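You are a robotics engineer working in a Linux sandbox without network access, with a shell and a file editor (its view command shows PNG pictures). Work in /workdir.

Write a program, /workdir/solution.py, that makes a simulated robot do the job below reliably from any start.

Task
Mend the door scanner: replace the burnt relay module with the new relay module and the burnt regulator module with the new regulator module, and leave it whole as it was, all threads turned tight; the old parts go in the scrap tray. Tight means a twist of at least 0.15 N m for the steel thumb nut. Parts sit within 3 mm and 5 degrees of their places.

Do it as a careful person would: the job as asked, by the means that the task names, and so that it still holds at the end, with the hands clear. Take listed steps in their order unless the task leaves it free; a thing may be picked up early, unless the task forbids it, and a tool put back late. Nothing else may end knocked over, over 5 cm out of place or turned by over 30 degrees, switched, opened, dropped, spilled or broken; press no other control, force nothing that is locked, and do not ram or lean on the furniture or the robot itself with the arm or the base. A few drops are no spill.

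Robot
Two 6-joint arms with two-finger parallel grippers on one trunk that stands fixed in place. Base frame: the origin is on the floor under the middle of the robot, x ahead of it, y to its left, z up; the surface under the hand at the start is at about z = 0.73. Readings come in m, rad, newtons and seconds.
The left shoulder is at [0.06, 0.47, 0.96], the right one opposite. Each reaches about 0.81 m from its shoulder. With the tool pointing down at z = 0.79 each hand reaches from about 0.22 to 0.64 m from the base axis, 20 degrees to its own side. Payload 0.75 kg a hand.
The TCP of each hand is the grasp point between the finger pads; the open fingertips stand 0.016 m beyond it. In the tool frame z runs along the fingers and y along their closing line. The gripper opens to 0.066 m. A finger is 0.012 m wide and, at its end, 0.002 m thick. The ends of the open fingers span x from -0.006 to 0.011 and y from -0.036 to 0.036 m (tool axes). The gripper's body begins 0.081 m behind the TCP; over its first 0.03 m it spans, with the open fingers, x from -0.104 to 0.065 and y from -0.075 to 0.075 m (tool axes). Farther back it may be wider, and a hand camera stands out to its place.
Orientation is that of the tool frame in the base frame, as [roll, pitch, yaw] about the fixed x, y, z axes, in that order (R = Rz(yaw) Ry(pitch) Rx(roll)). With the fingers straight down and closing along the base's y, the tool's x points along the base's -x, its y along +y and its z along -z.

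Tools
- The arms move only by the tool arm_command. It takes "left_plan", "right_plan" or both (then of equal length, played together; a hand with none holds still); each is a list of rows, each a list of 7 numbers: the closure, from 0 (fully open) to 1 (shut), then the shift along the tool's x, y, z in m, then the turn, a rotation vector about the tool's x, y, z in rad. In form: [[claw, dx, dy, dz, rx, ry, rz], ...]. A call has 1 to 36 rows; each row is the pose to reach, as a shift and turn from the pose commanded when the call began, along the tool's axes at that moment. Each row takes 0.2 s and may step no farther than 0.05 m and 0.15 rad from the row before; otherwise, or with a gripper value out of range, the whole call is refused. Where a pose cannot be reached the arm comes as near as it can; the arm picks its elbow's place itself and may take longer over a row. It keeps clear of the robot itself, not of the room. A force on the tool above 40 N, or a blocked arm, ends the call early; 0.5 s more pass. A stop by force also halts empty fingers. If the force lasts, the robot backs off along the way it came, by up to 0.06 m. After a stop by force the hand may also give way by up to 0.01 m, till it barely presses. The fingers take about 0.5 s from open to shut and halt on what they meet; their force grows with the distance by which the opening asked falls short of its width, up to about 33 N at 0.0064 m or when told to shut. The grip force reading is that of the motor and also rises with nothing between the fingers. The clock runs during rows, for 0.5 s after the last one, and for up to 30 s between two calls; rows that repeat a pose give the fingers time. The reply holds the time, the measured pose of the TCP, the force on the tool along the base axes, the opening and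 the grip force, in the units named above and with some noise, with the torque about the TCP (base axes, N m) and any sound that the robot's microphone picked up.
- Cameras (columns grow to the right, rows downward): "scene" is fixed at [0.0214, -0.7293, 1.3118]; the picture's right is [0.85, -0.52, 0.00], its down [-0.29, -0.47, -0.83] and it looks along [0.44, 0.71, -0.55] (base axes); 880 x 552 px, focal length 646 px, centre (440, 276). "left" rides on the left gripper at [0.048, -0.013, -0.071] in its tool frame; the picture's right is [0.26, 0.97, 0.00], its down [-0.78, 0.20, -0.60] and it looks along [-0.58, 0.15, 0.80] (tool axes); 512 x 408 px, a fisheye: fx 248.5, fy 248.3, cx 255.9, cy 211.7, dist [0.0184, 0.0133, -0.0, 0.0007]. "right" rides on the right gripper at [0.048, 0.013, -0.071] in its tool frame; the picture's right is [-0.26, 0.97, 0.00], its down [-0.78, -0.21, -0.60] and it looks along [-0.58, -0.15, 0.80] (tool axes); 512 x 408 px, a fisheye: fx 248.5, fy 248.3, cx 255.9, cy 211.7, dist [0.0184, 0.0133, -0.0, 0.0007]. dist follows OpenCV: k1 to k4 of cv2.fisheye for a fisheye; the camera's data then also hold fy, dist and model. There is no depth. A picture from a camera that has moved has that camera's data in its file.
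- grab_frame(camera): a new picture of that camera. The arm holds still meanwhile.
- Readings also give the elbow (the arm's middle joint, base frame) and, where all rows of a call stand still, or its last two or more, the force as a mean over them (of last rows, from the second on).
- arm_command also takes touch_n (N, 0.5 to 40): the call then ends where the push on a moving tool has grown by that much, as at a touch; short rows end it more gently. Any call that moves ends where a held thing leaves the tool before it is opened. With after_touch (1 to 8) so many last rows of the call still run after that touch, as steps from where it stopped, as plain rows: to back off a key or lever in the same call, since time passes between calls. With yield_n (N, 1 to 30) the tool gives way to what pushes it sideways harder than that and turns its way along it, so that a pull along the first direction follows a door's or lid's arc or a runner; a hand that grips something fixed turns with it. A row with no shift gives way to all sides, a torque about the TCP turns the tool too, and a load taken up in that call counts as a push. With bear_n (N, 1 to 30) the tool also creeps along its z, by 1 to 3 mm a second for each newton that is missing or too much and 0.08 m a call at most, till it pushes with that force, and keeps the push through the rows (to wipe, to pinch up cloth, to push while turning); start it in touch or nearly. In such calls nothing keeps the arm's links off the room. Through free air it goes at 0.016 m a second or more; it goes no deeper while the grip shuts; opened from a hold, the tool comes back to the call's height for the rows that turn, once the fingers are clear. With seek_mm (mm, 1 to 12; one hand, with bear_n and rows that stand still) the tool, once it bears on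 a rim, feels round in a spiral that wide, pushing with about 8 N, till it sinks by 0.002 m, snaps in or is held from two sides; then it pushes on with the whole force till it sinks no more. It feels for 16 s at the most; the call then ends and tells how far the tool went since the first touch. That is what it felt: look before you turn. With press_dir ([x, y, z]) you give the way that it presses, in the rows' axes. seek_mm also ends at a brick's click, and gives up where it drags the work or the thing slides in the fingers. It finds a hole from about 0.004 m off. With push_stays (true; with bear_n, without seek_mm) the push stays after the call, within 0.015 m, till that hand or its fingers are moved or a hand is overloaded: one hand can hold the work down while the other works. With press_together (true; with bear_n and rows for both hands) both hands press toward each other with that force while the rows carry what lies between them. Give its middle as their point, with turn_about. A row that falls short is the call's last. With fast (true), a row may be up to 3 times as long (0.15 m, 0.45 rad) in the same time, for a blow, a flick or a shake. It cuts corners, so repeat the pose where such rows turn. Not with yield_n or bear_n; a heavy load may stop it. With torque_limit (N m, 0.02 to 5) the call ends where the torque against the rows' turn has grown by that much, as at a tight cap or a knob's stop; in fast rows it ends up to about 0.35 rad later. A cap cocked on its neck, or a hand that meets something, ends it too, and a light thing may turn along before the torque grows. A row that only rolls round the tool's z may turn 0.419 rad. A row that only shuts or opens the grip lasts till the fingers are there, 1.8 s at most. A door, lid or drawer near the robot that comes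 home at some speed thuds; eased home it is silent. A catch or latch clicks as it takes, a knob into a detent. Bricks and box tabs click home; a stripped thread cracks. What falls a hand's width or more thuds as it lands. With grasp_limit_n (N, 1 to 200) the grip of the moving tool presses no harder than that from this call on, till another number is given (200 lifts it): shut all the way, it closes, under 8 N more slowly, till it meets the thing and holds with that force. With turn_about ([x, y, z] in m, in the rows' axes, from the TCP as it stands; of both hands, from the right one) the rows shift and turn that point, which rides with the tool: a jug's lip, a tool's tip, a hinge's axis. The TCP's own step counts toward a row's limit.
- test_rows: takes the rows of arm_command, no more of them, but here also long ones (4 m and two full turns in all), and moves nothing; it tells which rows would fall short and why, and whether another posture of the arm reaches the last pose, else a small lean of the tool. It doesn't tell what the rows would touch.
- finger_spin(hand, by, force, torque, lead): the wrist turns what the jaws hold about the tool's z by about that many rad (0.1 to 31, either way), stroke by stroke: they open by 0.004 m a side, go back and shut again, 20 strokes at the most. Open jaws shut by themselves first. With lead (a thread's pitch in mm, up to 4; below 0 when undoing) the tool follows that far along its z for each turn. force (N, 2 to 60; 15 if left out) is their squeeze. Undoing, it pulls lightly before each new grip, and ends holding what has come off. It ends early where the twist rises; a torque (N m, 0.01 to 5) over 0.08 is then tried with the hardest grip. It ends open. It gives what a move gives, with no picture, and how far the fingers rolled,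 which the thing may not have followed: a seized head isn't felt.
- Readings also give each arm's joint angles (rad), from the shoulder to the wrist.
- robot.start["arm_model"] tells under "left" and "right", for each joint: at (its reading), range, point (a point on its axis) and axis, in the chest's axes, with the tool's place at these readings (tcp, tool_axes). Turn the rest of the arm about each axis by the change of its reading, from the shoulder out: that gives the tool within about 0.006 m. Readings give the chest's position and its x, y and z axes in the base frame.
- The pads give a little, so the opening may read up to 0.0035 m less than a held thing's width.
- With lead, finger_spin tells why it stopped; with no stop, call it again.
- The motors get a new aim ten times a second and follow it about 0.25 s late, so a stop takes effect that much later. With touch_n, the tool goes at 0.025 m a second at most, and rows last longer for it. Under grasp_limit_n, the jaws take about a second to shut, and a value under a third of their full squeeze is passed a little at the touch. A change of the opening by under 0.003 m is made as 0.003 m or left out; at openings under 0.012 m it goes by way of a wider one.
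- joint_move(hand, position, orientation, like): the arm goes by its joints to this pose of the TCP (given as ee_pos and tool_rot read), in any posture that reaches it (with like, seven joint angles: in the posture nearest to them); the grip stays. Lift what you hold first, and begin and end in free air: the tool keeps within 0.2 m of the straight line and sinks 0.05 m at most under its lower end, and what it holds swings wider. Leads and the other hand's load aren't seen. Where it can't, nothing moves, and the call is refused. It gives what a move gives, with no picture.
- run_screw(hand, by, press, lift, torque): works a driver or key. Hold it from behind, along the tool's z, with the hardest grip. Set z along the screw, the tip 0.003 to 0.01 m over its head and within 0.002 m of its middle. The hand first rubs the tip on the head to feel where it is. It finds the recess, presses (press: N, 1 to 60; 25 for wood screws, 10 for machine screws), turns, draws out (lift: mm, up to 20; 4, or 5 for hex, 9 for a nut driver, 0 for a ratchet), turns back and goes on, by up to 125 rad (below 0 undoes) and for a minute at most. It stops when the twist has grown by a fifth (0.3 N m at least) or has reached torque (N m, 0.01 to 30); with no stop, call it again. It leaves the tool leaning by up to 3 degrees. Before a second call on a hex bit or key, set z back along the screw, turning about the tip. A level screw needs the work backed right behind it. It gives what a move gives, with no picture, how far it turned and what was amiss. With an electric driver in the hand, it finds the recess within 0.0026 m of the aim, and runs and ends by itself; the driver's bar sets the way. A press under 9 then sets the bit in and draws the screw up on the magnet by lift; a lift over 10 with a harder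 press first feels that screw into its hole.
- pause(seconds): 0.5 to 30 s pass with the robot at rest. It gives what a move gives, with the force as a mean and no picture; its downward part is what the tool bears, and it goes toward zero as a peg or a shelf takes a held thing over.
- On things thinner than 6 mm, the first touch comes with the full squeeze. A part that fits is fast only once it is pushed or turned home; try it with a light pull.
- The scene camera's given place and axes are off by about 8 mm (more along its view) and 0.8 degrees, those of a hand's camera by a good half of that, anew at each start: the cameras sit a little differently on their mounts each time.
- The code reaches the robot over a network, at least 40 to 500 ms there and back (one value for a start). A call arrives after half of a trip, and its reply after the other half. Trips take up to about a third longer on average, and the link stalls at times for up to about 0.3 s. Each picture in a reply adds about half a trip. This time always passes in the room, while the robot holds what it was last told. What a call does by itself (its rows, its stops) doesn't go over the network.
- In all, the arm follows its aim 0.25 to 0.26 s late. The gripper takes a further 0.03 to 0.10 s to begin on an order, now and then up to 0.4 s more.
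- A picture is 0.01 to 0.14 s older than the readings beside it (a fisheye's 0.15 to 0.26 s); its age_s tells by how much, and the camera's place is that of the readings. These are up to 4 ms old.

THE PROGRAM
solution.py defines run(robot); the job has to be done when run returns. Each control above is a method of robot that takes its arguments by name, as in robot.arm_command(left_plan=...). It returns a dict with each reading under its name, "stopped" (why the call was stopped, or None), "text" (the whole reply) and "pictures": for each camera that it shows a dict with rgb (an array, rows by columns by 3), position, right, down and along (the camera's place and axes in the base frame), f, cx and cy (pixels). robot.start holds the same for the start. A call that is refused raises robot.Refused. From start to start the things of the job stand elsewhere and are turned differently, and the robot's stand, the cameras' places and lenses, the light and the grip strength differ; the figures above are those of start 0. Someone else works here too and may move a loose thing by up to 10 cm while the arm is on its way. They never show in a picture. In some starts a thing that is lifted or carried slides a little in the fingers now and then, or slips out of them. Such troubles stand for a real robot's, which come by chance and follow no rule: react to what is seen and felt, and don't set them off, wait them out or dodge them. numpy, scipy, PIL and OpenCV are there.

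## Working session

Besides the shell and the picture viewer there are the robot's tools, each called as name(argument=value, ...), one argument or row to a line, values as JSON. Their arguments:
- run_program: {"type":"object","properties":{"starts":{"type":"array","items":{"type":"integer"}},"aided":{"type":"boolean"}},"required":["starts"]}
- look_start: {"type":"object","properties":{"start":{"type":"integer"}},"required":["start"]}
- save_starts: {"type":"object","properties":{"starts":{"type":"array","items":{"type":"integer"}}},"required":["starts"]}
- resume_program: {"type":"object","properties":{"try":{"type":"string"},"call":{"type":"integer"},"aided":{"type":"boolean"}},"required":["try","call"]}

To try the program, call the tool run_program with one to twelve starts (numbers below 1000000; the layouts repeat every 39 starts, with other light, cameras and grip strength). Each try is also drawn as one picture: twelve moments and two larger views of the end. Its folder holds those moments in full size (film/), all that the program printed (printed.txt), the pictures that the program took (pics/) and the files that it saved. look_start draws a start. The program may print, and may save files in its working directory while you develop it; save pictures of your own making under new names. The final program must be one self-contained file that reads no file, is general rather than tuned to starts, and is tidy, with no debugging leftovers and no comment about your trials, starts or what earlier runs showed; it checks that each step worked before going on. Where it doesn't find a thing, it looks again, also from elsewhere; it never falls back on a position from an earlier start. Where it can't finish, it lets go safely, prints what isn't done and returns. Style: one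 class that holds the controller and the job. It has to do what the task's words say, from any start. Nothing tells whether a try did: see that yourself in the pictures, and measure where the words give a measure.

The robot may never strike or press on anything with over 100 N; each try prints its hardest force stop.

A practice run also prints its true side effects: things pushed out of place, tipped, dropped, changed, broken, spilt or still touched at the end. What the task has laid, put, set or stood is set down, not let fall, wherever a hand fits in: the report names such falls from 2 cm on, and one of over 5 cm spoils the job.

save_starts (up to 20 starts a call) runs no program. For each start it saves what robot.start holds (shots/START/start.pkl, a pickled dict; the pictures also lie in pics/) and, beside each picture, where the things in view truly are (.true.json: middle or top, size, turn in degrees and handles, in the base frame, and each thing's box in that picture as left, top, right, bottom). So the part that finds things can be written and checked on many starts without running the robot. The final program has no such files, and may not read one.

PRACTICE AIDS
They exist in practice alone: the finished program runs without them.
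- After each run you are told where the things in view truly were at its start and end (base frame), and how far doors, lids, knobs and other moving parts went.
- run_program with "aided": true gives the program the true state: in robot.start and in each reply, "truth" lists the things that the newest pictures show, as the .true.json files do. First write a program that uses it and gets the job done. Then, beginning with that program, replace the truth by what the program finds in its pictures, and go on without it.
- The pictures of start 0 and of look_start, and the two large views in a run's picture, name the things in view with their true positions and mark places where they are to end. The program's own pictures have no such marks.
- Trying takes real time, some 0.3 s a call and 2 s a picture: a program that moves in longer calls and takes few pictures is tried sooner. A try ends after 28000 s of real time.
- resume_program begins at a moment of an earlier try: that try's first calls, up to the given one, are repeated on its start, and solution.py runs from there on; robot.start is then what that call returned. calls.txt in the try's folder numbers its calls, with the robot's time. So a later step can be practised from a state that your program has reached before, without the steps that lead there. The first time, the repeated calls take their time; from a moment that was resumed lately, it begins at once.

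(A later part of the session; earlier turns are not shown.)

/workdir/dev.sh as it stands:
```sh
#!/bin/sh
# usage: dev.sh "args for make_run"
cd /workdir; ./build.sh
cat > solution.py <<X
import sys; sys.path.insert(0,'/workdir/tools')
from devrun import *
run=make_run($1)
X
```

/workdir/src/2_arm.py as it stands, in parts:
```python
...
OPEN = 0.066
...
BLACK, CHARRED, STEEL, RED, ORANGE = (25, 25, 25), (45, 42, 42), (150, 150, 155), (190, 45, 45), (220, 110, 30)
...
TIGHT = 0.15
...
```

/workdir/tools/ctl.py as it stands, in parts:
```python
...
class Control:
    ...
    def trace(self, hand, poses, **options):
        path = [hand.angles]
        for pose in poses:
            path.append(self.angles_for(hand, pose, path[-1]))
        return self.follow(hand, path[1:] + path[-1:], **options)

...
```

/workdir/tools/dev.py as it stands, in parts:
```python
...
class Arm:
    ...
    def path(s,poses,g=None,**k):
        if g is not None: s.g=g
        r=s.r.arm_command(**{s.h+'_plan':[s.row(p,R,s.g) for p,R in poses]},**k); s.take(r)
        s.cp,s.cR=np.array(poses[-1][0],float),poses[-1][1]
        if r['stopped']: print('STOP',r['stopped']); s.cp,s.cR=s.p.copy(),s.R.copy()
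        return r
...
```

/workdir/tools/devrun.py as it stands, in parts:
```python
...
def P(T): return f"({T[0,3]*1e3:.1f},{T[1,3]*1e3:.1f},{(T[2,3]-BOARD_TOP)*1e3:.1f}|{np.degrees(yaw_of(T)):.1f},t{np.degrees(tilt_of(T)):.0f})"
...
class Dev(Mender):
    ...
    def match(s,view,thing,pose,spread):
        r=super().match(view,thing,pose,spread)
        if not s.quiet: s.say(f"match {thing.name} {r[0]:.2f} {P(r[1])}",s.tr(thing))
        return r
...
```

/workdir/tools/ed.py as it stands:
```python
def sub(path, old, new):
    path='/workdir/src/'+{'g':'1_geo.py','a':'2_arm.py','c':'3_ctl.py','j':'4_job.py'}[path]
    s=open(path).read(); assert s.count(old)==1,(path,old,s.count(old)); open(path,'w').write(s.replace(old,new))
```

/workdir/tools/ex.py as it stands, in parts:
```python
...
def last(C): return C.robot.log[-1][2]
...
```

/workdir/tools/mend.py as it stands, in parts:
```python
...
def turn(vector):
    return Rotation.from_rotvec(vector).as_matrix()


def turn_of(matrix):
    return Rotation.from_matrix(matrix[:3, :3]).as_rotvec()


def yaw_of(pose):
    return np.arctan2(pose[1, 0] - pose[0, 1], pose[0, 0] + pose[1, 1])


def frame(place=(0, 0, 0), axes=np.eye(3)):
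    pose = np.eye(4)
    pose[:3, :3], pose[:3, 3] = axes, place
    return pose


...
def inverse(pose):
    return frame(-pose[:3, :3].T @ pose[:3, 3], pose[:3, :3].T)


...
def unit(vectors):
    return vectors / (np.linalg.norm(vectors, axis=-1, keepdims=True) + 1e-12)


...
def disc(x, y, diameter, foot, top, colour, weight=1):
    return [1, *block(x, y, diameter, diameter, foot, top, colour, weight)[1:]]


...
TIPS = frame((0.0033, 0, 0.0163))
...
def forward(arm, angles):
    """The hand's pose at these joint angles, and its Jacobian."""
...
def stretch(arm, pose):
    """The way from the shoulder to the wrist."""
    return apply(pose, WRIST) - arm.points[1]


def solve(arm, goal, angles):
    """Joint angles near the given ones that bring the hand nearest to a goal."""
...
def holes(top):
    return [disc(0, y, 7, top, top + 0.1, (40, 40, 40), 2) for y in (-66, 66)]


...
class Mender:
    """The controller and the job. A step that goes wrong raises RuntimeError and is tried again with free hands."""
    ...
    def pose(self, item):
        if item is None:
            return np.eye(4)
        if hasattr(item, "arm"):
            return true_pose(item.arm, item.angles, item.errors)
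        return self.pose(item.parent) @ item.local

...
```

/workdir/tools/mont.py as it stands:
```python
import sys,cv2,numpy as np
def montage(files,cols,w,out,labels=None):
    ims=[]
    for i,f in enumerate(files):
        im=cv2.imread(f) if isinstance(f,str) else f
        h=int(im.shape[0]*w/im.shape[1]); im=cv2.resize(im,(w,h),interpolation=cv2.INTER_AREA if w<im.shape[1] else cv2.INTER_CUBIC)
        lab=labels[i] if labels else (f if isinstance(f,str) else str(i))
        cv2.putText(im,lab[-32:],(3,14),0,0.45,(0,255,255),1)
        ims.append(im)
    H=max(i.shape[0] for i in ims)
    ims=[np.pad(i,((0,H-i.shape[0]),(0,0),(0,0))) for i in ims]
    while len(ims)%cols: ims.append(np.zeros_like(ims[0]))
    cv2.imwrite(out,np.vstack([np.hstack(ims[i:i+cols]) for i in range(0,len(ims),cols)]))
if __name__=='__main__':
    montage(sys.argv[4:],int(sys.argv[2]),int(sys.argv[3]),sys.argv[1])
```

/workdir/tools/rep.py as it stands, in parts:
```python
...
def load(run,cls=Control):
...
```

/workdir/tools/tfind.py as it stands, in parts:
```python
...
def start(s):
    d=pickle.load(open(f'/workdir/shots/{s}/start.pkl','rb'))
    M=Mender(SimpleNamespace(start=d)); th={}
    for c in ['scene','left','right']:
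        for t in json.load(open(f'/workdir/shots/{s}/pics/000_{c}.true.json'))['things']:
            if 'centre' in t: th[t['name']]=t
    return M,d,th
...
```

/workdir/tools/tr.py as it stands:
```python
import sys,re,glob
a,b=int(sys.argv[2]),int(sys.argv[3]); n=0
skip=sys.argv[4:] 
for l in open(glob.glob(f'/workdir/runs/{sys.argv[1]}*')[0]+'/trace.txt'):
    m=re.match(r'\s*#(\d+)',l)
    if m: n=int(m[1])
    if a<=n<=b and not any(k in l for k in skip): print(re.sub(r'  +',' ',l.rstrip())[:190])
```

View /workdir/runs/035_start7/film.png

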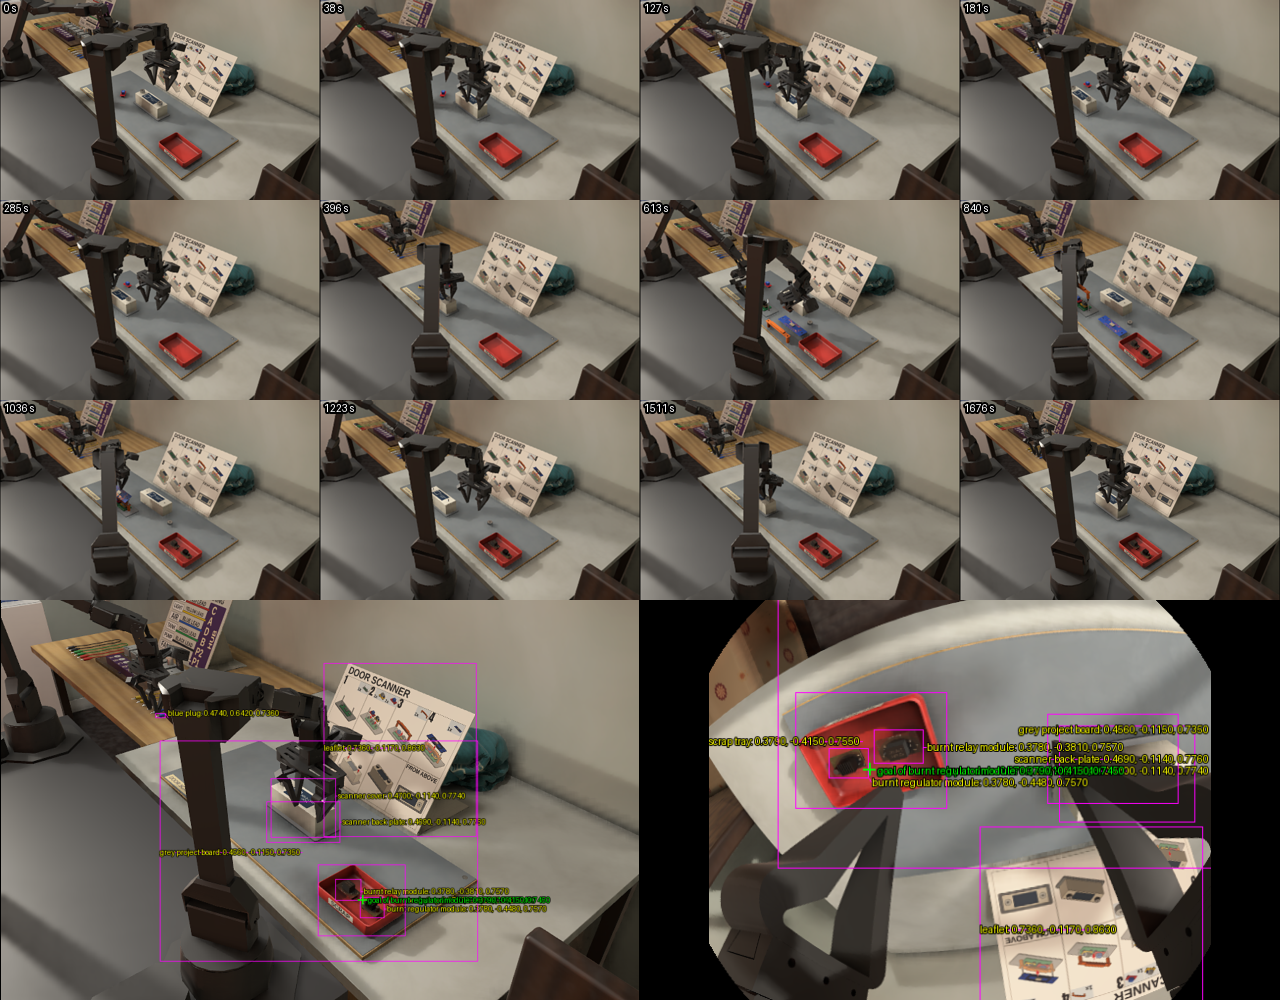

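```bash
cd /workdir && cat runs/035_start7/printed.txt | tail -30; python3 tools/tr.py 035_start7 1050 1400 TEST trial settle grip 2>/dev/null | head -60
```

```text
SUMMARY
#603 Trouble: the clamp sticks on the studs
#726 Trouble: the coil board has slipped out of the fingers
#904 Trouble: the left nut isn't where it was
#933 Trouble: the left nut has slipped out of the fingers
#1201 The scanner is mended.
END calls 1201 time 1675.7 cpu 170.875379186
#1079 ===== STEP 17 screw_on ['right nut'] t=1485
#1080 match right nut 0.76 (454.0,-263.0,-0.0|28.6,t0) err[-8.3 -3.2 0. ] dyaw 169.6 tilt 0
#1083 plan right nut 3 goals 0.1s right w23 o43 grasp[0. 0. 4.] at(453.7,-263.2,4.0|0.0,t180) goal(372.1,-66.1,60.0|0.0,t0) hand(372.1,-66.1,64.0|0.0,t180)
#1083 pick right nut
#1085 see r right nut: ok 0.82 d[-0.1 -0. 0.2][-0. 0. -0.] (453.6,-263.3,0.1|0.0,t0) err[-8.4 -3.3 0.1] dyaw 141.0 tilt 0
#1087 see r right nut: ok 0.76 d[-0.1 -0.3 0.1][-0. 0. -0.] (453.5,-263.5,0.2|0.0,t0) err[-8.5 -3.5 0.2] dyaw 141.0 tilt 0
#1091 slip_on right right nut (-0.0,-66.0,-681.0|-146.4,t0)
#1095 see r right nut: ok 0.81 d[ 0.7 0.5 -0.1][0. 0.1 0. ] (373.3,-66.7,89.7|-146.7,t0) err[-3.7 -0.7 0.7] dyaw 140.3 tilt 0
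#1095 see r scanner: ok 0.78 d[-0.1 0. -0.3][-0.1 -0.1 -1. ] (371.7,0.0,0.0|-0.8,t0) err[-2.3 0. 0.5] dyaw -1.8 tilt 0
#1097 see r right nut: ok 0.83 d[0.1 0. 0. ][ 0.1 -0.2 0. ] (372.8,-66.1,79.3|-147.1,t0) err[-4.2 -0.1 0.3] dyaw 140.9 tilt 1
#1097 see r scanner: ok 0.77 d[ 0.4 -0. -0.5][-0.1 -0.1 -0.1] (371.9,0.0,0.0|-0.8,t0) err[-2.1 0. 0.5] dyaw -1.8 tilt 0
#1102 see r right nut: ok 0.94 d[ 0. -0. -0.2][ 0.3 -0.5 0. ] (370.2,-66.1,65.9|-147.2,t0) err[-3.8 -0.1 -0.1] dyaw 140.8 tilt 0
#1102 see r scanner: ok 0.81 d[-0.2 -0.5 -1.2][-0.2 -0. -0. ] (371.7,-0.1,0.0|-0.9,t0) err[-1.3 -0.1 0.5] dyaw -0.9 tilt 0
#1109 see r scanner: ok 0.79 d[ 0.1 -0.1 -0.2][-0. -0.2 -0.4] (371.6,-0.2,0.0|-1.2,t0) err[-1.4 -0.2 0.5] dyaw -1.2 tilt 0
#1119 see r scanner: ok 0.79 d[ 0.2 -0. -0.2][-0. -0.2 -0. ] (371.6,-0.1,0.0|-1.2,t0) err[-1.4 -0.1 0.5] dyaw -1.2 tilt 0
#1126 see r scanner: ok 0.8 d[ 0. -0.1 -0.2][-0. -0.1 -0.1] (371.5,-0.2,0.0|-1.3,t0) err[-1.5 -0.2 0.5] dyaw -1.3 tilt 0
#1133 see r scanner: ok 0.79 d[-0.5 -0.4 -0. ][-0. -0.1 -0.1] (371.0,-0.6,0.0|-1.4,t0) err[-2. -0.6 0.5] dyaw -1.4 tilt 0
#1141 see r scanner: ok 0.8 d[ 0.3 -0.1 -0. ][ 0. -0.1 -0.2] (371.1,-0.7,0.0|-1.6,t0) err[-1.9 -0.7 0.5] dyaw -1.6 tilt 0
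#1144 tighten right right nut
#1148 see r scanner: ok 0.8 d[-0. -0.3 -0.1][-0. -0.1 0. ] (371.0,-0.9,0.0|-1.6,t0) err[-2. 0.1 0.5] dyaw -1.6 tilt 0
 #1151 STOPPED stopped in row 13 (right hand): the torque grew by the amount asked; the commanded pose is now the measured one
#1154 see r scanner: ok 0.77 d[ 0.7 0.2 -0.2][-0.1 -0.1 -0.2] (371.5,-0.7,0.0|-1.8,t0) err[-1.5 0.3 0.5] dyaw -1.8 tilt 0
#1173 ===== STEP 18 return_scanner [] t=1640
#1177 plan scanner 1 goals 0.1s right w58 o66 grasp[ 0. 0. 38.] at(371.5,-0.7,38.0|-87.3,t180) goal(464.7,-118.0,0.0|-1.3,t0) hand(464.7,-118.0,38.0|77.7,t180)
#1177 pick scanner
#1180 see r scanner: ok 0.67 d[ 0.4 -0.1 -0. ][ 0. -0. 0.5] (371.8,-0.8,0.0|-1.3,t0) err[-1.2 0.2 0.5] dyaw -1.3 tilt 0
#1182 see r scanner: ok 0.78 d[-0.2 -0.3 -0.6][ 0. -0. 0.] (371.6,-1.1,0.0|-1.3,t0) err[-1.4 -0.1 0.5] dyaw -1.3 tilt 0
#1187 set_down right scanner (464.7,-118.0,0.0|-1.3,t0)
#1190 see r scanner: ok 0.83 d[-0.1 0.3 -0.6][0.8 0.1 0.2] (464.5,-118.5,1.7|-1.5,t1) err[-3.9 -2.8 0.2] dyaw -1.5 tilt 1
#1191 release right scanner None (464.3,-116.7,0.0|-1.4,t0)
#1195 see r scanner: ok 0.83 d[ 0.5 -0.1 0. ][ 0.1 -0. 0.2] (464.8,-116.9,0.0|-1.2,t0) err[-4.2 -2.9 0.5] dyaw -1.2 tilt 0
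#1195 ===== STEP 19 f [] t=1667
#1195 free_hands
The scanner is mended.
```

```bash
cd /workdir && python3 tools/tr.py 035_start28 671 820 | cut -c1-150 | awk '{$1="";print}' | sort | uniq -c | sort -rn | head; cat tools/rp.py; python3 tools/rp.py 035_start28 2 669:"coil board" 671:"coil board"; python3 - <<'X'
import sys,pickle,numpy as np
sys.path.insert(0,'tools')
from devrun import *
S=pickle.load(open('runs/035_start28/snaps.pkl','rb'))
n=min(k for k in S if k>820); st=pickle.loads(S[n]); print(n)
for h in st['hands']: print(h.arm.points)
M=Mender.__new__(Mender); M.__dict__.update(st)
for t in M.things.values(): print(t.name,P(M.pose(t)),getattr(t.parent,'name',None))
print(P(M.board))
X
```

```text
     10  TEST left hand would fall short: row 9, 10 (row 9: joint 6 at its end (1 is at the shoulder); short by 0.011 m and
      8  TEST left hand would fall short: row 9, 10 (row 9: joint 6 at its end (1 is at the shoulder); short by 0.012 m and
      6  TEST left hand would fall short: row 9, 10 (row 9: joint 6 at its end (1 is at the shoulder); short by 0.01 m and 1
      5  TEST left hand would fall short: row 9, 10 (row 9: joint 6 at its end (1 is at the shoulder); short by 0.009 m and
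      4  TEST right hand would fall short: row 9, 10 (row 9: joint 6 at its end (1 is at the shoulder); short by 0.007 m and
      4  TEST left hand would fall short: row 10 (row 10: joint 6 at its end (1 is at the shoulder); short by 0.01 m and 0.9
      3  TEST right hand would fall short: row 9, 10 (row 9: joint 6 at its end (1 is at the shoulder); short by 0.008 m and
      3  TEST right hand would fall short: row 10 (row 10: joint 6 at its end (1 is at the shoulder); short by 0.009 m and 0
      3  TEST left hand would fall short: row 9, 10 (row 9: joint 6 at its end (1 is at the shoulder); short by 0.007 m and
      3  TEST left hand would fall short: row 9, 10 (row 9: joint 6 at its end (1 is at the shoulder); short by 0.003 m and
"""offline replay of a picture of a run"""
import sys,glob,pickle,os,re
sys.path.insert(0,'/workdir/tools')
import numpy as np, cv2
from devrun import *
import mend
from mont import montage
class Run:
    def __init__(s,name):
        s.dir=(glob.glob(f"/workdir/runs/{name}") or glob.glob(f"/workdir/runs/{name}*"))[0]
        s.log=pickle.load(open(s.dir+'/log.pkl','rb')); s.snaps=pickle.load(open(s.dir+'/snaps.pkl','rb'))
        fs=sorted([f for f in glob.glob(s.dir+'/pics/*.png') if 'scene' not in f],key=lambda f:int(os.path.basename(f).split('_')[0]))
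        ns=[n for n in sorted(s.log) if s.log[n][0]=='grab_frame' and s.log[n][1]['camera']!='scene']
        s.files=dict(zip(ns,fs[len(fs)-len(ns):]))
    def rgb(s,n): return cv2.imread(s.files[n])[:,:,::-1].copy()
    def at(s,n,cls=Dev):
        M=cls.__new__(cls); M.__dict__.update(pickle.loads(s.snaps[n])); M.snaps={}
        for t in M.things.values(): t.__dict__.update(PARTS[t.name])
        _,k,r=s.log[n]; M.robot=SimpleNamespace(n=n,truth=r.get('truth'))
        hand=[h for h in M.hands if h.name==k['camera']][0]
        pic=dict(r['pictures'][hand.name],rgb=s.rgb(n))
        return M,M.view_of(hand,pic)
def draw(view,bodies,others=[],S=3,crop=True,im=None,pad=20):
    if im is None: im=cv2.resize(view.rgb[:,:,::-1].astype(np.uint8),None,fx=S,fy=S,interpolation=cv2.INTER_CUBIC)
    e=edges_seen(view,bodies,others,0.012)
    if len(e.points)==0: return im
    px=pixels_of(view,e.points); off,cl=measure(view,e,px,2)
    for p,o,c in zip(px,off,cl):
        cv2.circle(im,tuple(np.round(((p+0.5)*S-0.5)*16).astype(int)),16,(0,255,0) if (c>0.4 and abs(o)<1) else (0,0,255),-1,cv2.LINE_AA,4)
    if crop:
        a=np.maximum(px.min(0)-pad,0)*S; b=(px.max(0)+pad)*S
        im=im[int(a[1]):int(b[1]),int(a[0]):int(b[0])]
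    return im
def fitbox(im,w,h):
    s=min(w/im.shape[1],h/im.shape[0]); im=cv2.resize(im,None,fx=s,fy=s,interpolation=cv2.INTER_AREA if s<1 else cv2.INTER_CUBIC)
    o=np.zeros((h,w,3),np.uint8); o[:im.shape[0],:im.shape[1]]=im[:h,:w]; return o
def sheet(ims,cols,w,h,labels=None,out='/workdir/view/m1.png'): montage([fitbox(i,w,h) for i in ims],cols,w,out,labels)
if __name__=='__main__':
    # rp.py run cols n n n:thing ...
    R=Run(sys.argv[1]); cols=int(sys.argv[2]); ims=[]
    for a in sys.argv[3:]:
        n,*t=a.split(':'); n=int(n); n=min(R.files,key=lambda m:abs(m-n))
        if t:
            M,v=R.at(n); th=[x for k,x in M.things.items() if t[0] in k][0]
            if len(t)>1: M.loosen(th,0.001*FLAT); M.see(v,th)
            ims.append(draw(v,M.bodies(th),M.others(th)))
        else: ims.append(R.rgb(n)[:,:,::-1])
    w=min(768,1536//cols); sheet(ims,cols,w,int(w*0.8),sys.argv[3:])
825
[[0.1 0.5 0.9]
 [0.1 0.5 1. ]
 [0.2 0.3 1.2]
 [0.3 0.1 1.2]
 [0.4 0.  1.2]
 [0.3 0.  1.1]]
[[ 0.1 -0.5  0.9]
 [ 0.1 -0.5  1. ]
 [ 0.1 -0.4  1.2]
 [ 0.3 -0.3  1.2]
 [ 0.4 -0.2  1.2]
 [ 0.4 -0.2  1.1]]
scanner (370.2,-1.7,0.0|0.1,t0) None
burnt relay (324.3,-331.4,4.0|-1.5,t0) scrap tray
burnt regulator (320.6,-396.8,4.0|-1.8,t0) scrap tray
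new relay (370.2,26.3,10.0|0.1,t0) scanner
new regulator (370.3,-30.7,10.0|0.1,t0) scanner
clamp (370.2,-1.7,6.0|0.1,t0) scanner
coil board (419.0,7.4,13.5|0.5,t176) None
cover (495.2,-120.1,-0.3|-0.5,t1) None
left nut (271.1,74.9,0.0|-65.3,t0) None
right nut (374.8,-170.2,0.0|44.3,t0) None
scrap tray (320.9,-364.9,0.0|-0.9,t0) None
(416.3,-65.3,0.0|0.0,t0)
```

View /workdir/view/m1.png

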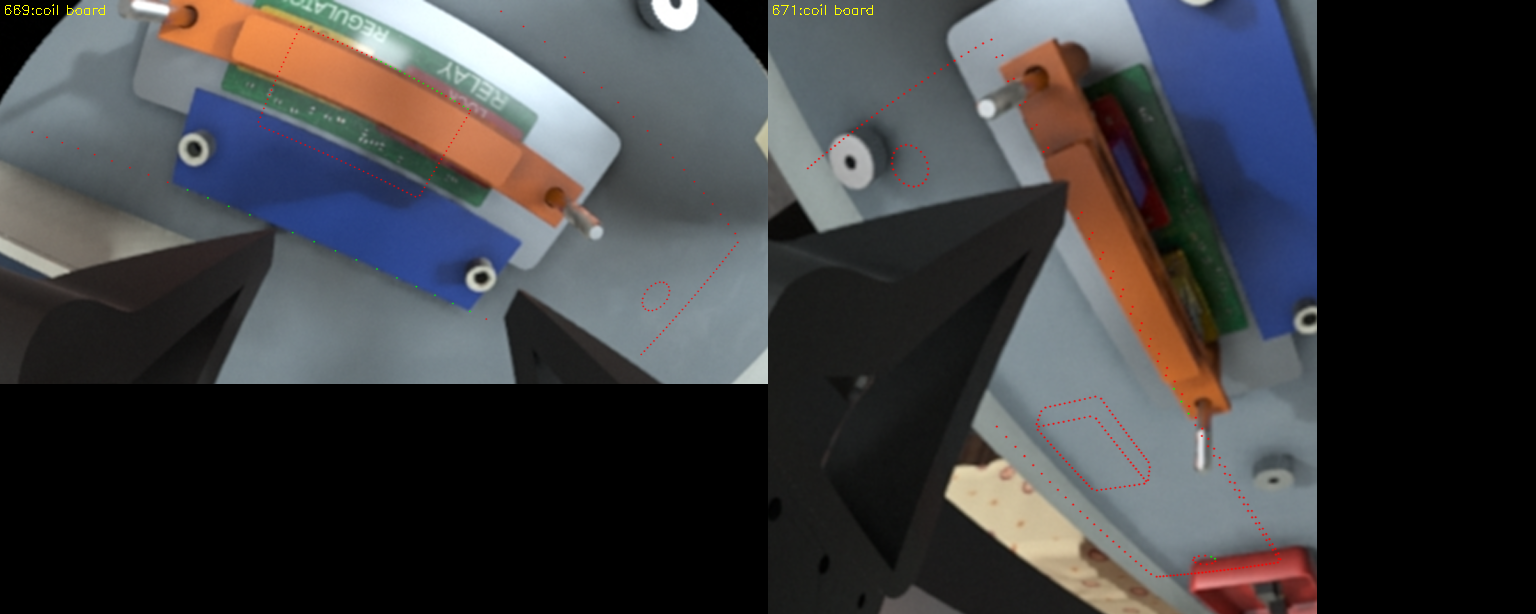

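```bash
cd /workdir && python3 tools/tr.py 035_start28 671 820 | grep -c TEST; python3 tools/tr.py 035_start28 671 820 | grep TEST | sed 's/.*(row [0-9]*: //; s/; short.*//' | sort | uniq -c; python3 - <<'X'
import pickle,numpy as np
d=pickle.load(open('/workdir/shots/0/start.pkl','rb'))
for h in ('left','right'): print(np.round(d['arm_model'][h]['range'],3).tolist(), np.round(d['arm_model'][h]['at'],3))
X
grep -h TEST runs/03[2-5]*/trace.txt | sed 's/.*(row [0-9]*: //; s/; short.*//' | cut -c1-50 | sort | uniq -c | sort -rn
```

```text
68
     57 joint 6 at its end (1 is at the shoulder)
     11 the arm would meet the robot's body
[[-3.054, 3.054], [-1.815, 1.222], [0.0, 0.0], [0.035, 3.107], [-3.054, 3.054], [-1.833, 2.199], [-3.054, 3.054]] [ 1.067  0.366  0.     1.04  -0.     1.753  1.062]
[[-3.054, 3.054], [-1.815, 1.222], [0.0, 0.0], [0.035, 3.107], [-3.054, 3.054], [-1.833, 2.199], [-3.054, 3.054]] [0.432 0.03  0.    1.618 0.    1.508 0.428]
   2702 joint 6 at its end (1 is at the shoulder)
    603 the arm would meet the robot's body
     49 joint 2 at its end (1 is at the shoulder)
     11 the arm can't take that pose from this posture
      1 joint 2, 6 at its end (1 is at the shoulder)
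```

```bash
cd /workdir && cat > tools/plan28.py <<'X'
import sys,pickle,numpy as np
sys.path.insert(0,'tools')
from devrun import *
np.set_printoptions(precision=2)
S=pickle.load(open('runs/035_start28/snaps.pkl','rb')); L=pickle.load(open('runs/035_start28/log.pkl','rb'))
T={}
import re
for l in open('runs/035_start28/trace.txt'):
    m=re.match(r'\s*#(\d+) TEST (.*)',l)
    if m: T[int(m[1])]=m[2]
st=pickle.loads(S[825]); M=Mender.__new__(Mender); M.__dict__.update(st)
class R:
    Refused=KeyError; start=None
for n in range(672,821):
    name,k,r=L[n]
    if name=='arm_command': last=r; print(n,'move'); 
    if name=='test_rows':
        h=[h for h in M.hands if h.name+'_plan' in k][0]
        cmd=frame(last[h.name+'_ee_pos'],Rotation.from_euler('xyz',last[h.name+'_tool_rot']).as_matrix()) if 'last' in dir() else None
        out=[]
        for row in k[h.name+'_plan'][-2:]:
            p=cmd@frame(row[1:4],turn(row[4:]))@TIPS
            way=stretch(h.arm,p); a=np.array([np.arctan2(way[1], way[0]), 0.5, 1.3, 0, 1.3, 0]); a[5]=yaw_of(forward(h.arm,a)[0][:3,:3].T@p[:3,:3]); a=solve(h.arm,p,a); out.append(a)
        if n%3==0: print(n,h.name,P(p),*out,T.get(n,'ok')[22:75])
X
python3 tools/plan28.py
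```

```text
672 move
673 move
674 move
675 left (418.5,70.9,-2.8|-173.7,t159) [-1.01  0.64  1.51  0.44  0.85  1.85] [-0.97  0.8   1.45  0.47  0.75  1.83] hort: row 9, 10 (row 9: joint 6 at its end (1 is at t
678 right (416.1,-56.5,-7.5|176.6,t164) [ 0.98  0.7   1.39 -0.29  0.93 -2.01] [ 0.95  0.85  1.34 -0.31  0.82 -2.  ] short: row 9, 10 (row 9: joint 6 at its end (1 is at 
681 left (418.0,73.0,-5.0|-162.5,t168) [-0.94  0.7   1.37  0.23  0.99  2.06] [-0.92  0.84  1.34  0.25  0.88  2.06] hort: row 9, 10 (row 9: joint 6 at its end (1 is at t
684 left (272.0,295.7,11.3|-11.4,t133) [-0.42  0.71  1.62 -0.24  1.6  -0.36] [-0.47  0.73  1.81 -0.28  1.39 -0.33] 
687 right (415.8,-57.1,-8.3|172.8,t169) [ 0.95  0.73  1.31 -0.19  1.01 -2.1 ] [ 0.93  0.87  1.28 -0.21  0.9  -2.1 ] short: row 9, 10 (row 9: joint 6 at its end (1 is at 
690 left (372.7,305.2,10.6|-12.4,t133) [-0.33  0.98  1.06 -0.19  1.9  -0.37] [-0.36  0.93  1.35 -0.2   1.66 -0.33] 
693 left (422.7,304.5,9.7|-12.8,t133) [-0.31  1.24  0.54 -0.2   2.16 -0.41] [-0.33  1.08  1.02 -0.18  1.84 -0.35] 
696 left (320.1,156.7,14.5|175.6,t133) [-1.4   0.41  2.26  1.33  0.83  0.62] [-1.26  0.57  2.19  1.55  0.75  0.49] hort: row 8, 9, 10 (row 8: the arm would meet the rob
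699 left (514.7,169.5,11.3|178.6,t133) [-0.88  0.56  1.95  1.53  0.59  0.94] [-0.79  0.74  1.79  1.63  0.54  0.9 ] hort: row 9, 10 (row 9: joint 6 at its end (1 is at t
702 right (263.1,-110.6,5.4|6.8,t133) [0.73 1.   1.04 0.48 1.76 0.67] [0.79 0.97 1.27 0.51 1.56 0.61] 
705 left (415.0,76.2,-8.6|-29.2,t166) [-0.76  1.08  0.65 -0.12  1.63 -0.81] [-0.78  1.1   0.83 -0.13  1.43 -0.79] 
708 left (489.8,75.6,12.3|178.9,t133) [-1.06  0.69  1.66  1.24  0.74  1.14] [-0.97  0.86  1.51  1.29  0.68  1.14] hort: row 9, 10 (row 9: joint 6 at its end (1 is at t
711 left (417.1,74.7,-7.0|-98.4,t176) [-0.87  0.78  1.19  0.08  1.18  2.21] [-0.87  0.9   1.2   0.08  1.04  2.21] hort: row 9, 10 (row 9: joint 6 at its end (1 is at t
714 right (265.6,-211.0,6.9|6.9,t133) [0.58 0.81 1.43 0.37 1.64 0.46] [0.63 0.81 1.62 0.41 1.44 0.42] 
717 left (489.3,124.7,12.5|178.5,t133) [-1.    0.6   1.86  1.39  0.67  1.  ] [-0.91  0.77  1.71  1.48  0.61  0.98] hort: row 9, 10 (row 9: joint 6 at its end (1 is at t
720 left (271.0,295.7,10.0|-11.4,t133) [-0.42  0.71  1.62 -0.24  1.59 -0.36] [-0.47  0.73  1.81 -0.28  1.39 -0.33] 
723 left (264.0,28.4,3.7|-11.3,t135) [-0.84  1.24  0.55 -0.56  1.93 -0.94] [-0.9   1.21  0.76 -0.56  1.74 -0.88] 
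726 right (264.0,-110.6,6.1|6.8,t133) [0.73 1.   1.04 0.48 1.77 0.67] [0.79 0.97 1.27 0.51 1.57 0.62] 
729 right (470.6,-447.9,7.8|8.3,t133) [ 0.05  1.22  0.58 -0.01  2.16  0.07] [ 0.06  1.18  0.83 -0.01  1.96  0.07] 
732 right (265.3,-160.8,6.9|6.9,t133) [0.66 0.89 1.26 0.43 1.7  0.56] [0.72 0.88 1.46 0.46 1.5  0.51] 
735 right (413.2,-59.1,-10.7|19.2,t170) [0.8  1.03 0.73 0.1  1.52 0.8 ] [0.81 1.08 0.85 0.11 1.35 0.79] 
738 left (420.1,304.6,6.9|-12.7,t133) [-0.31  1.23  0.56 -0.2   2.15 -0.41] [-0.33  1.08  1.03 -0.18  1.83 -0.35] 
741 left (371.1,157.3,12.5|176.3,t133) [-1.24  0.43  2.21  1.43  0.77  0.67] [-1.11  0.61  2.12  1.63  0.7   0.56] hort: row 9, 10 (row 9: joint 6 at its end (1 is at t
744 left (421.0,158.0,11.7|177.0,t133) [-1.11  0.47  2.13  1.49  0.7   0.75] [-0.99  0.65  2.01  1.66  0.65  0.66] hort: row 9, 10 (row 9: joint 6 at its end (1 is at t
747 left (321.2,173.4,6.5|168.5,t130) [-0.58  1.08  0.9  -0.41  1.94  2.52] [-0.63  1.01  1.21 -0.42  1.71  2.59] hort: row 10 (row 10: joint 6 at its end (1 is at the
750 left (264.9,28.4,4.5|-11.3,t135) [-0.84  1.24  0.55 -0.56  1.93 -0.94] [-0.9   1.21  0.75 -0.56  1.75 -0.88] 
753 right (414.9,-58.1,-9.9|-63.7,t178) [ 0.87  0.84  1.08 -0.04  1.21  0.89] [ 0.87  0.95  1.1  -0.04  1.08  0.89] 
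756 left (482.8,26.4,9.3|179.3,t132) [-1.12  0.8   1.44  1.12  0.83  1.24] [-1.04  0.96  1.29  1.15  0.77  1.28] hort: row 9, 10 (row 9: joint 6 at its end (1 is at t
759 left (415.5,76.2,-8.3|140.0,t171) [-0.8   0.95  0.88 -0.07  1.46  2.32] [-0.81  1.01  0.98 -0.08  1.29  2.32] hort: row 10 (row 10: joint 6 at its end (1 is at the
762 right (271.9,-261.2,7.6|7.1,t133) [0.48 0.76 1.54 0.3  1.61 0.38] [0.53 0.77 1.73 0.34 1.41 0.34] 
765 left (322.1,173.1,6.6|-12.0,t134) [-0.59  1.03  0.96 -0.37  1.86 -0.61] [-0.64  0.98  1.24 -0.39  1.64 -0.56] 
768 left (491.8,124.7,9.5|178.5,t133) [-0.99  0.61  1.85  1.39  0.67  1.  ] [-0.9   0.78  1.7   1.48  0.61  0.97] hort: row 9, 10 (row 9: joint 6 at its end (1 is at t
771 left (421.6,158.0,10.8|177.0,t133) [-1.1   0.47  2.13  1.49  0.7   0.75] [-0.99  0.65  2.01  1.66  0.65  0.66] hort: row 9, 10 (row 9: joint 6 at its end (1 is at t
774 right (413.3,-59.2,-10.6|-161.0,t170) [ 0.81  1.    0.79  0.1   1.49 -2.34] [ 0.82  1.05  0.9   0.11  1.33 -2.35] short: row 9, 10 (row 9: joint 6 at its end (1 is at 
777 left (416.5,75.2,-8.2|-116.9,t177) [-0.83  0.86  1.04  0.01  1.3  -0.87] [-0.84  0.95  1.09  0.01  1.16 -0.87] 
780 left (419.5,304.6,5.9|-12.7,t133) [-0.31  1.23  0.57 -0.2   2.14 -0.41] [-0.33  1.08  1.04 -0.18  1.82 -0.35] 
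783 left (320.1,173.4,5.0|168.5,t130) [-0.58  1.08  0.91 -0.41  1.93  2.52] [-0.63  1.01  1.21 -0.42  1.7   2.59] hort: row 10 (row 10: joint 6 at its end (1 is at the
786 right (262.7,-160.9,4.1|6.9,t133) [0.66 0.89 1.27 0.43 1.68 0.56] [0.72 0.89 1.47 0.47 1.49 0.51] 
789 right (264.0,-211.1,4.8|6.9,t133) [0.58 0.81 1.44 0.37 1.63 0.46] [0.64 0.82 1.63 0.41 1.44 0.42] 
792 left (535.4,101.0,10.6|179.5,t133) [-0.94  0.7   1.64  1.27  0.67  1.19] [-0.86  0.88  1.46  1.31  0.61  1.22] hort: row 9, 10 (row 9: joint 6 at its end (1 is at t
795 right (441.8,-403.6,3.6|8.1,t133) [0.13 1.23 0.58 0.06 2.15 0.16] [0.14 1.08 1.05 0.06 1.83 0.14] 
798 left (492.4,124.7,8.5|178.5,t133) [-0.99  0.61  1.85  1.4   0.67  1.  ] [-0.9   0.78  1.7   1.48  0.61  0.97] hort: row 9, 10 (row 9: joint 6 at its end (1 is at t
801 right (270.8,-261.2,6.3|7.0,t133) [0.48 0.76 1.55 0.3  1.61 0.38] [0.53 0.77 1.74 0.34 1.41 0.34] 
804 left (534.4,101.0,11.4|179.5,t133) [-0.94  0.7   1.64  1.27  0.67  1.19] [-0.87  0.88  1.47  1.31  0.62  1.22] hort: row 9, 10 (row 9: joint 6 at its end (1 is at t
807 right (262.1,-160.9,3.1|6.9,t133) [0.66 0.89 1.28 0.43 1.68 0.56] [0.72 0.89 1.47 0.47 1.49 0.51] 
810 right (270.2,-261.2,5.5|7.0,t133) [0.49 0.76 1.55 0.3  1.6  0.38] [0.53 0.77 1.74 0.34 1.4  0.34] 
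813 left (536.4,101.0,9.3|179.5,t133) [-0.94  0.71  1.63  1.28  0.67  1.19] [-0.86  0.88  1.46  1.31  0.61  1.22] hort: row 9, 10 (row 9: joint 6 at its end (1 is at t
816 left (536.9,101.0,8.4|179.5,t133) [-0.94  0.71  1.63  1.28  0.67  1.19] [-0.86  0.89  1.46  1.31  0.61  1.22] hort: row 9, 10 (row 9: joint 6 at its end (1 is at t
819 right (418.0,-449.5,4.9|8.1,t133) [ 0.06  1.06  0.91 -0.01  1.99  0.07] [ 0.06  0.99  1.25 -0.01  1.73  0.07] 
```

```bash
cd /workdir && cat > /tmp/e1.py <<'X'
import sys; sys.path.insert(0,'/workdir/tools')
from ed import sub
sub('c','''        steps = [TIPS @ inverse(hand.command) @ command @ inverse(TIPS) for command in commands]
        return {f"{hand.name}_plan": [np.r_[1 - hand.opening / OPEN, step[:3, 3], turn_of(step)].tolist() for step in steps]}
''','''        """The rows for these commanded poses, with rotation vectors that don't flip over at half a turn."""
        rows, last = [], np.zeros(3)
        for command in commands:
            step = TIPS @ inverse(hand.command) @ command @ inverse(TIPS)
            twist = turn_of(step)
            last = twist - 2 * np.pi * unit(twist) * (twist @ last < -np.pi)
            rows.append(np.r_[1 - hand.opening / OPEN, step[:3, 3], last].tolist())
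        return {f"{hand.name}_plan": rows}
''')
sub('j','''            if sum(twists[-3:]) / 3 > 2 * TIGHT:
                return
        if np.mean(twists[-6:]) < 1.4 * TIGHT:
            raise RuntimeError(f"the {nut.name} doesn't get tight")
''','''            if sum(twists[-3:]) / 3 > 2 * TIGHT or sum(twists[-8:]) / 8 > 1.5 * TIGHT:
                return
        raise RuntimeError(f"the {nut.name} doesn't get tight")
''')
sub('a','''                       + [disc(0, y, 12, 0, 7, BLACK, 0) for y in (-66, 66)] + holes(9),''',
'''                       + [disc(0, y, 12, 0, 7, (190, 190, 190), 0.5) for y in (-66, 66)] + holes(9) + holes(-0.1),''')
sub('j','islice(fit_options, 1500)','islice(fit_options, 600)')
X
python3 /tmp/e1.py && ./dev.sh "resume='035_start28', step=14" && ls runs | tail -3
```

```text
035_start28
035_start31
035_start7
```

resume_program(
  try="035_start28",
  call=636,
  aided=true,
)

```text
start 28: the program ran to its end; ended at 1757 s after 516 calls; force stops 0; side effects: none; picture: runs/036_start28/film.png
truly, at the start (base frame, m): scanner cover middle [0.418, -0.065, 0.774], turned -90.0 degrees; new relay module middle [0.342, 0.042, 0.753], turned 171.0 degrees; new regulator module middle [0.36, 0.156, 0.753], turned 105.0 degrees; steel thumb nut middle [0.418, 0.001, 0.808], turned -90.0 degrees; steel thumb nut middle [0.418, -0.131, 0.808], turned -90.0 degrees; door scrap top [0.329, -0.365, 0.745], turned -90.0 degrees; scanner back plate middle [0.418, -0.065, 0.776], turned -90.0 degrees; grey project board middle [0.406, -0.065, 0.735], turned -90.0 degrees; scrap tray middle [0.329, -0.365, 0.755], turned -90.0 degrees; leaflet middle [0.685, -0.081, 0.863], turned -91.0 degrees
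truly, at the end (base frame, m): scanner cover middle [0.419, -0.063, 0.774], turned -89.0 degrees; steel thumb nut middle [0.418, 0.003, 0.808], turned -136.0 degrees; steel thumb nut middle [0.42, -0.129, 0.808], turned -28.0 degrees; burnt relay module middle [0.333, -0.331, 0.757], turned -91.0 degrees; burnt regulator module middle [0.33, -0.396, 0.757], turned -91.0 degrees; door scrap top [0.329, -0.365, 0.745], turned -90.0 degrees; scrap tray middle [0.329, -0.365, 0.755], turned -90.0 degrees; scanner back plate middle [0.419, -0.063, 0.776], turned -89.0 degrees; grey project board middle [0.406, -0.065, 0.735], turned -90.0 degrees; leaflet middle [0.685, -0.081, 0.863], turned -91.0 degrees
SUMMARY
#655 Trouble: the coil board has slipped out of the fingers
#863 Trouble: the cover doesn't go on
#1152 The scanner is mended.
END calls 1152 time 1756.8 cpu 74.106817714
```

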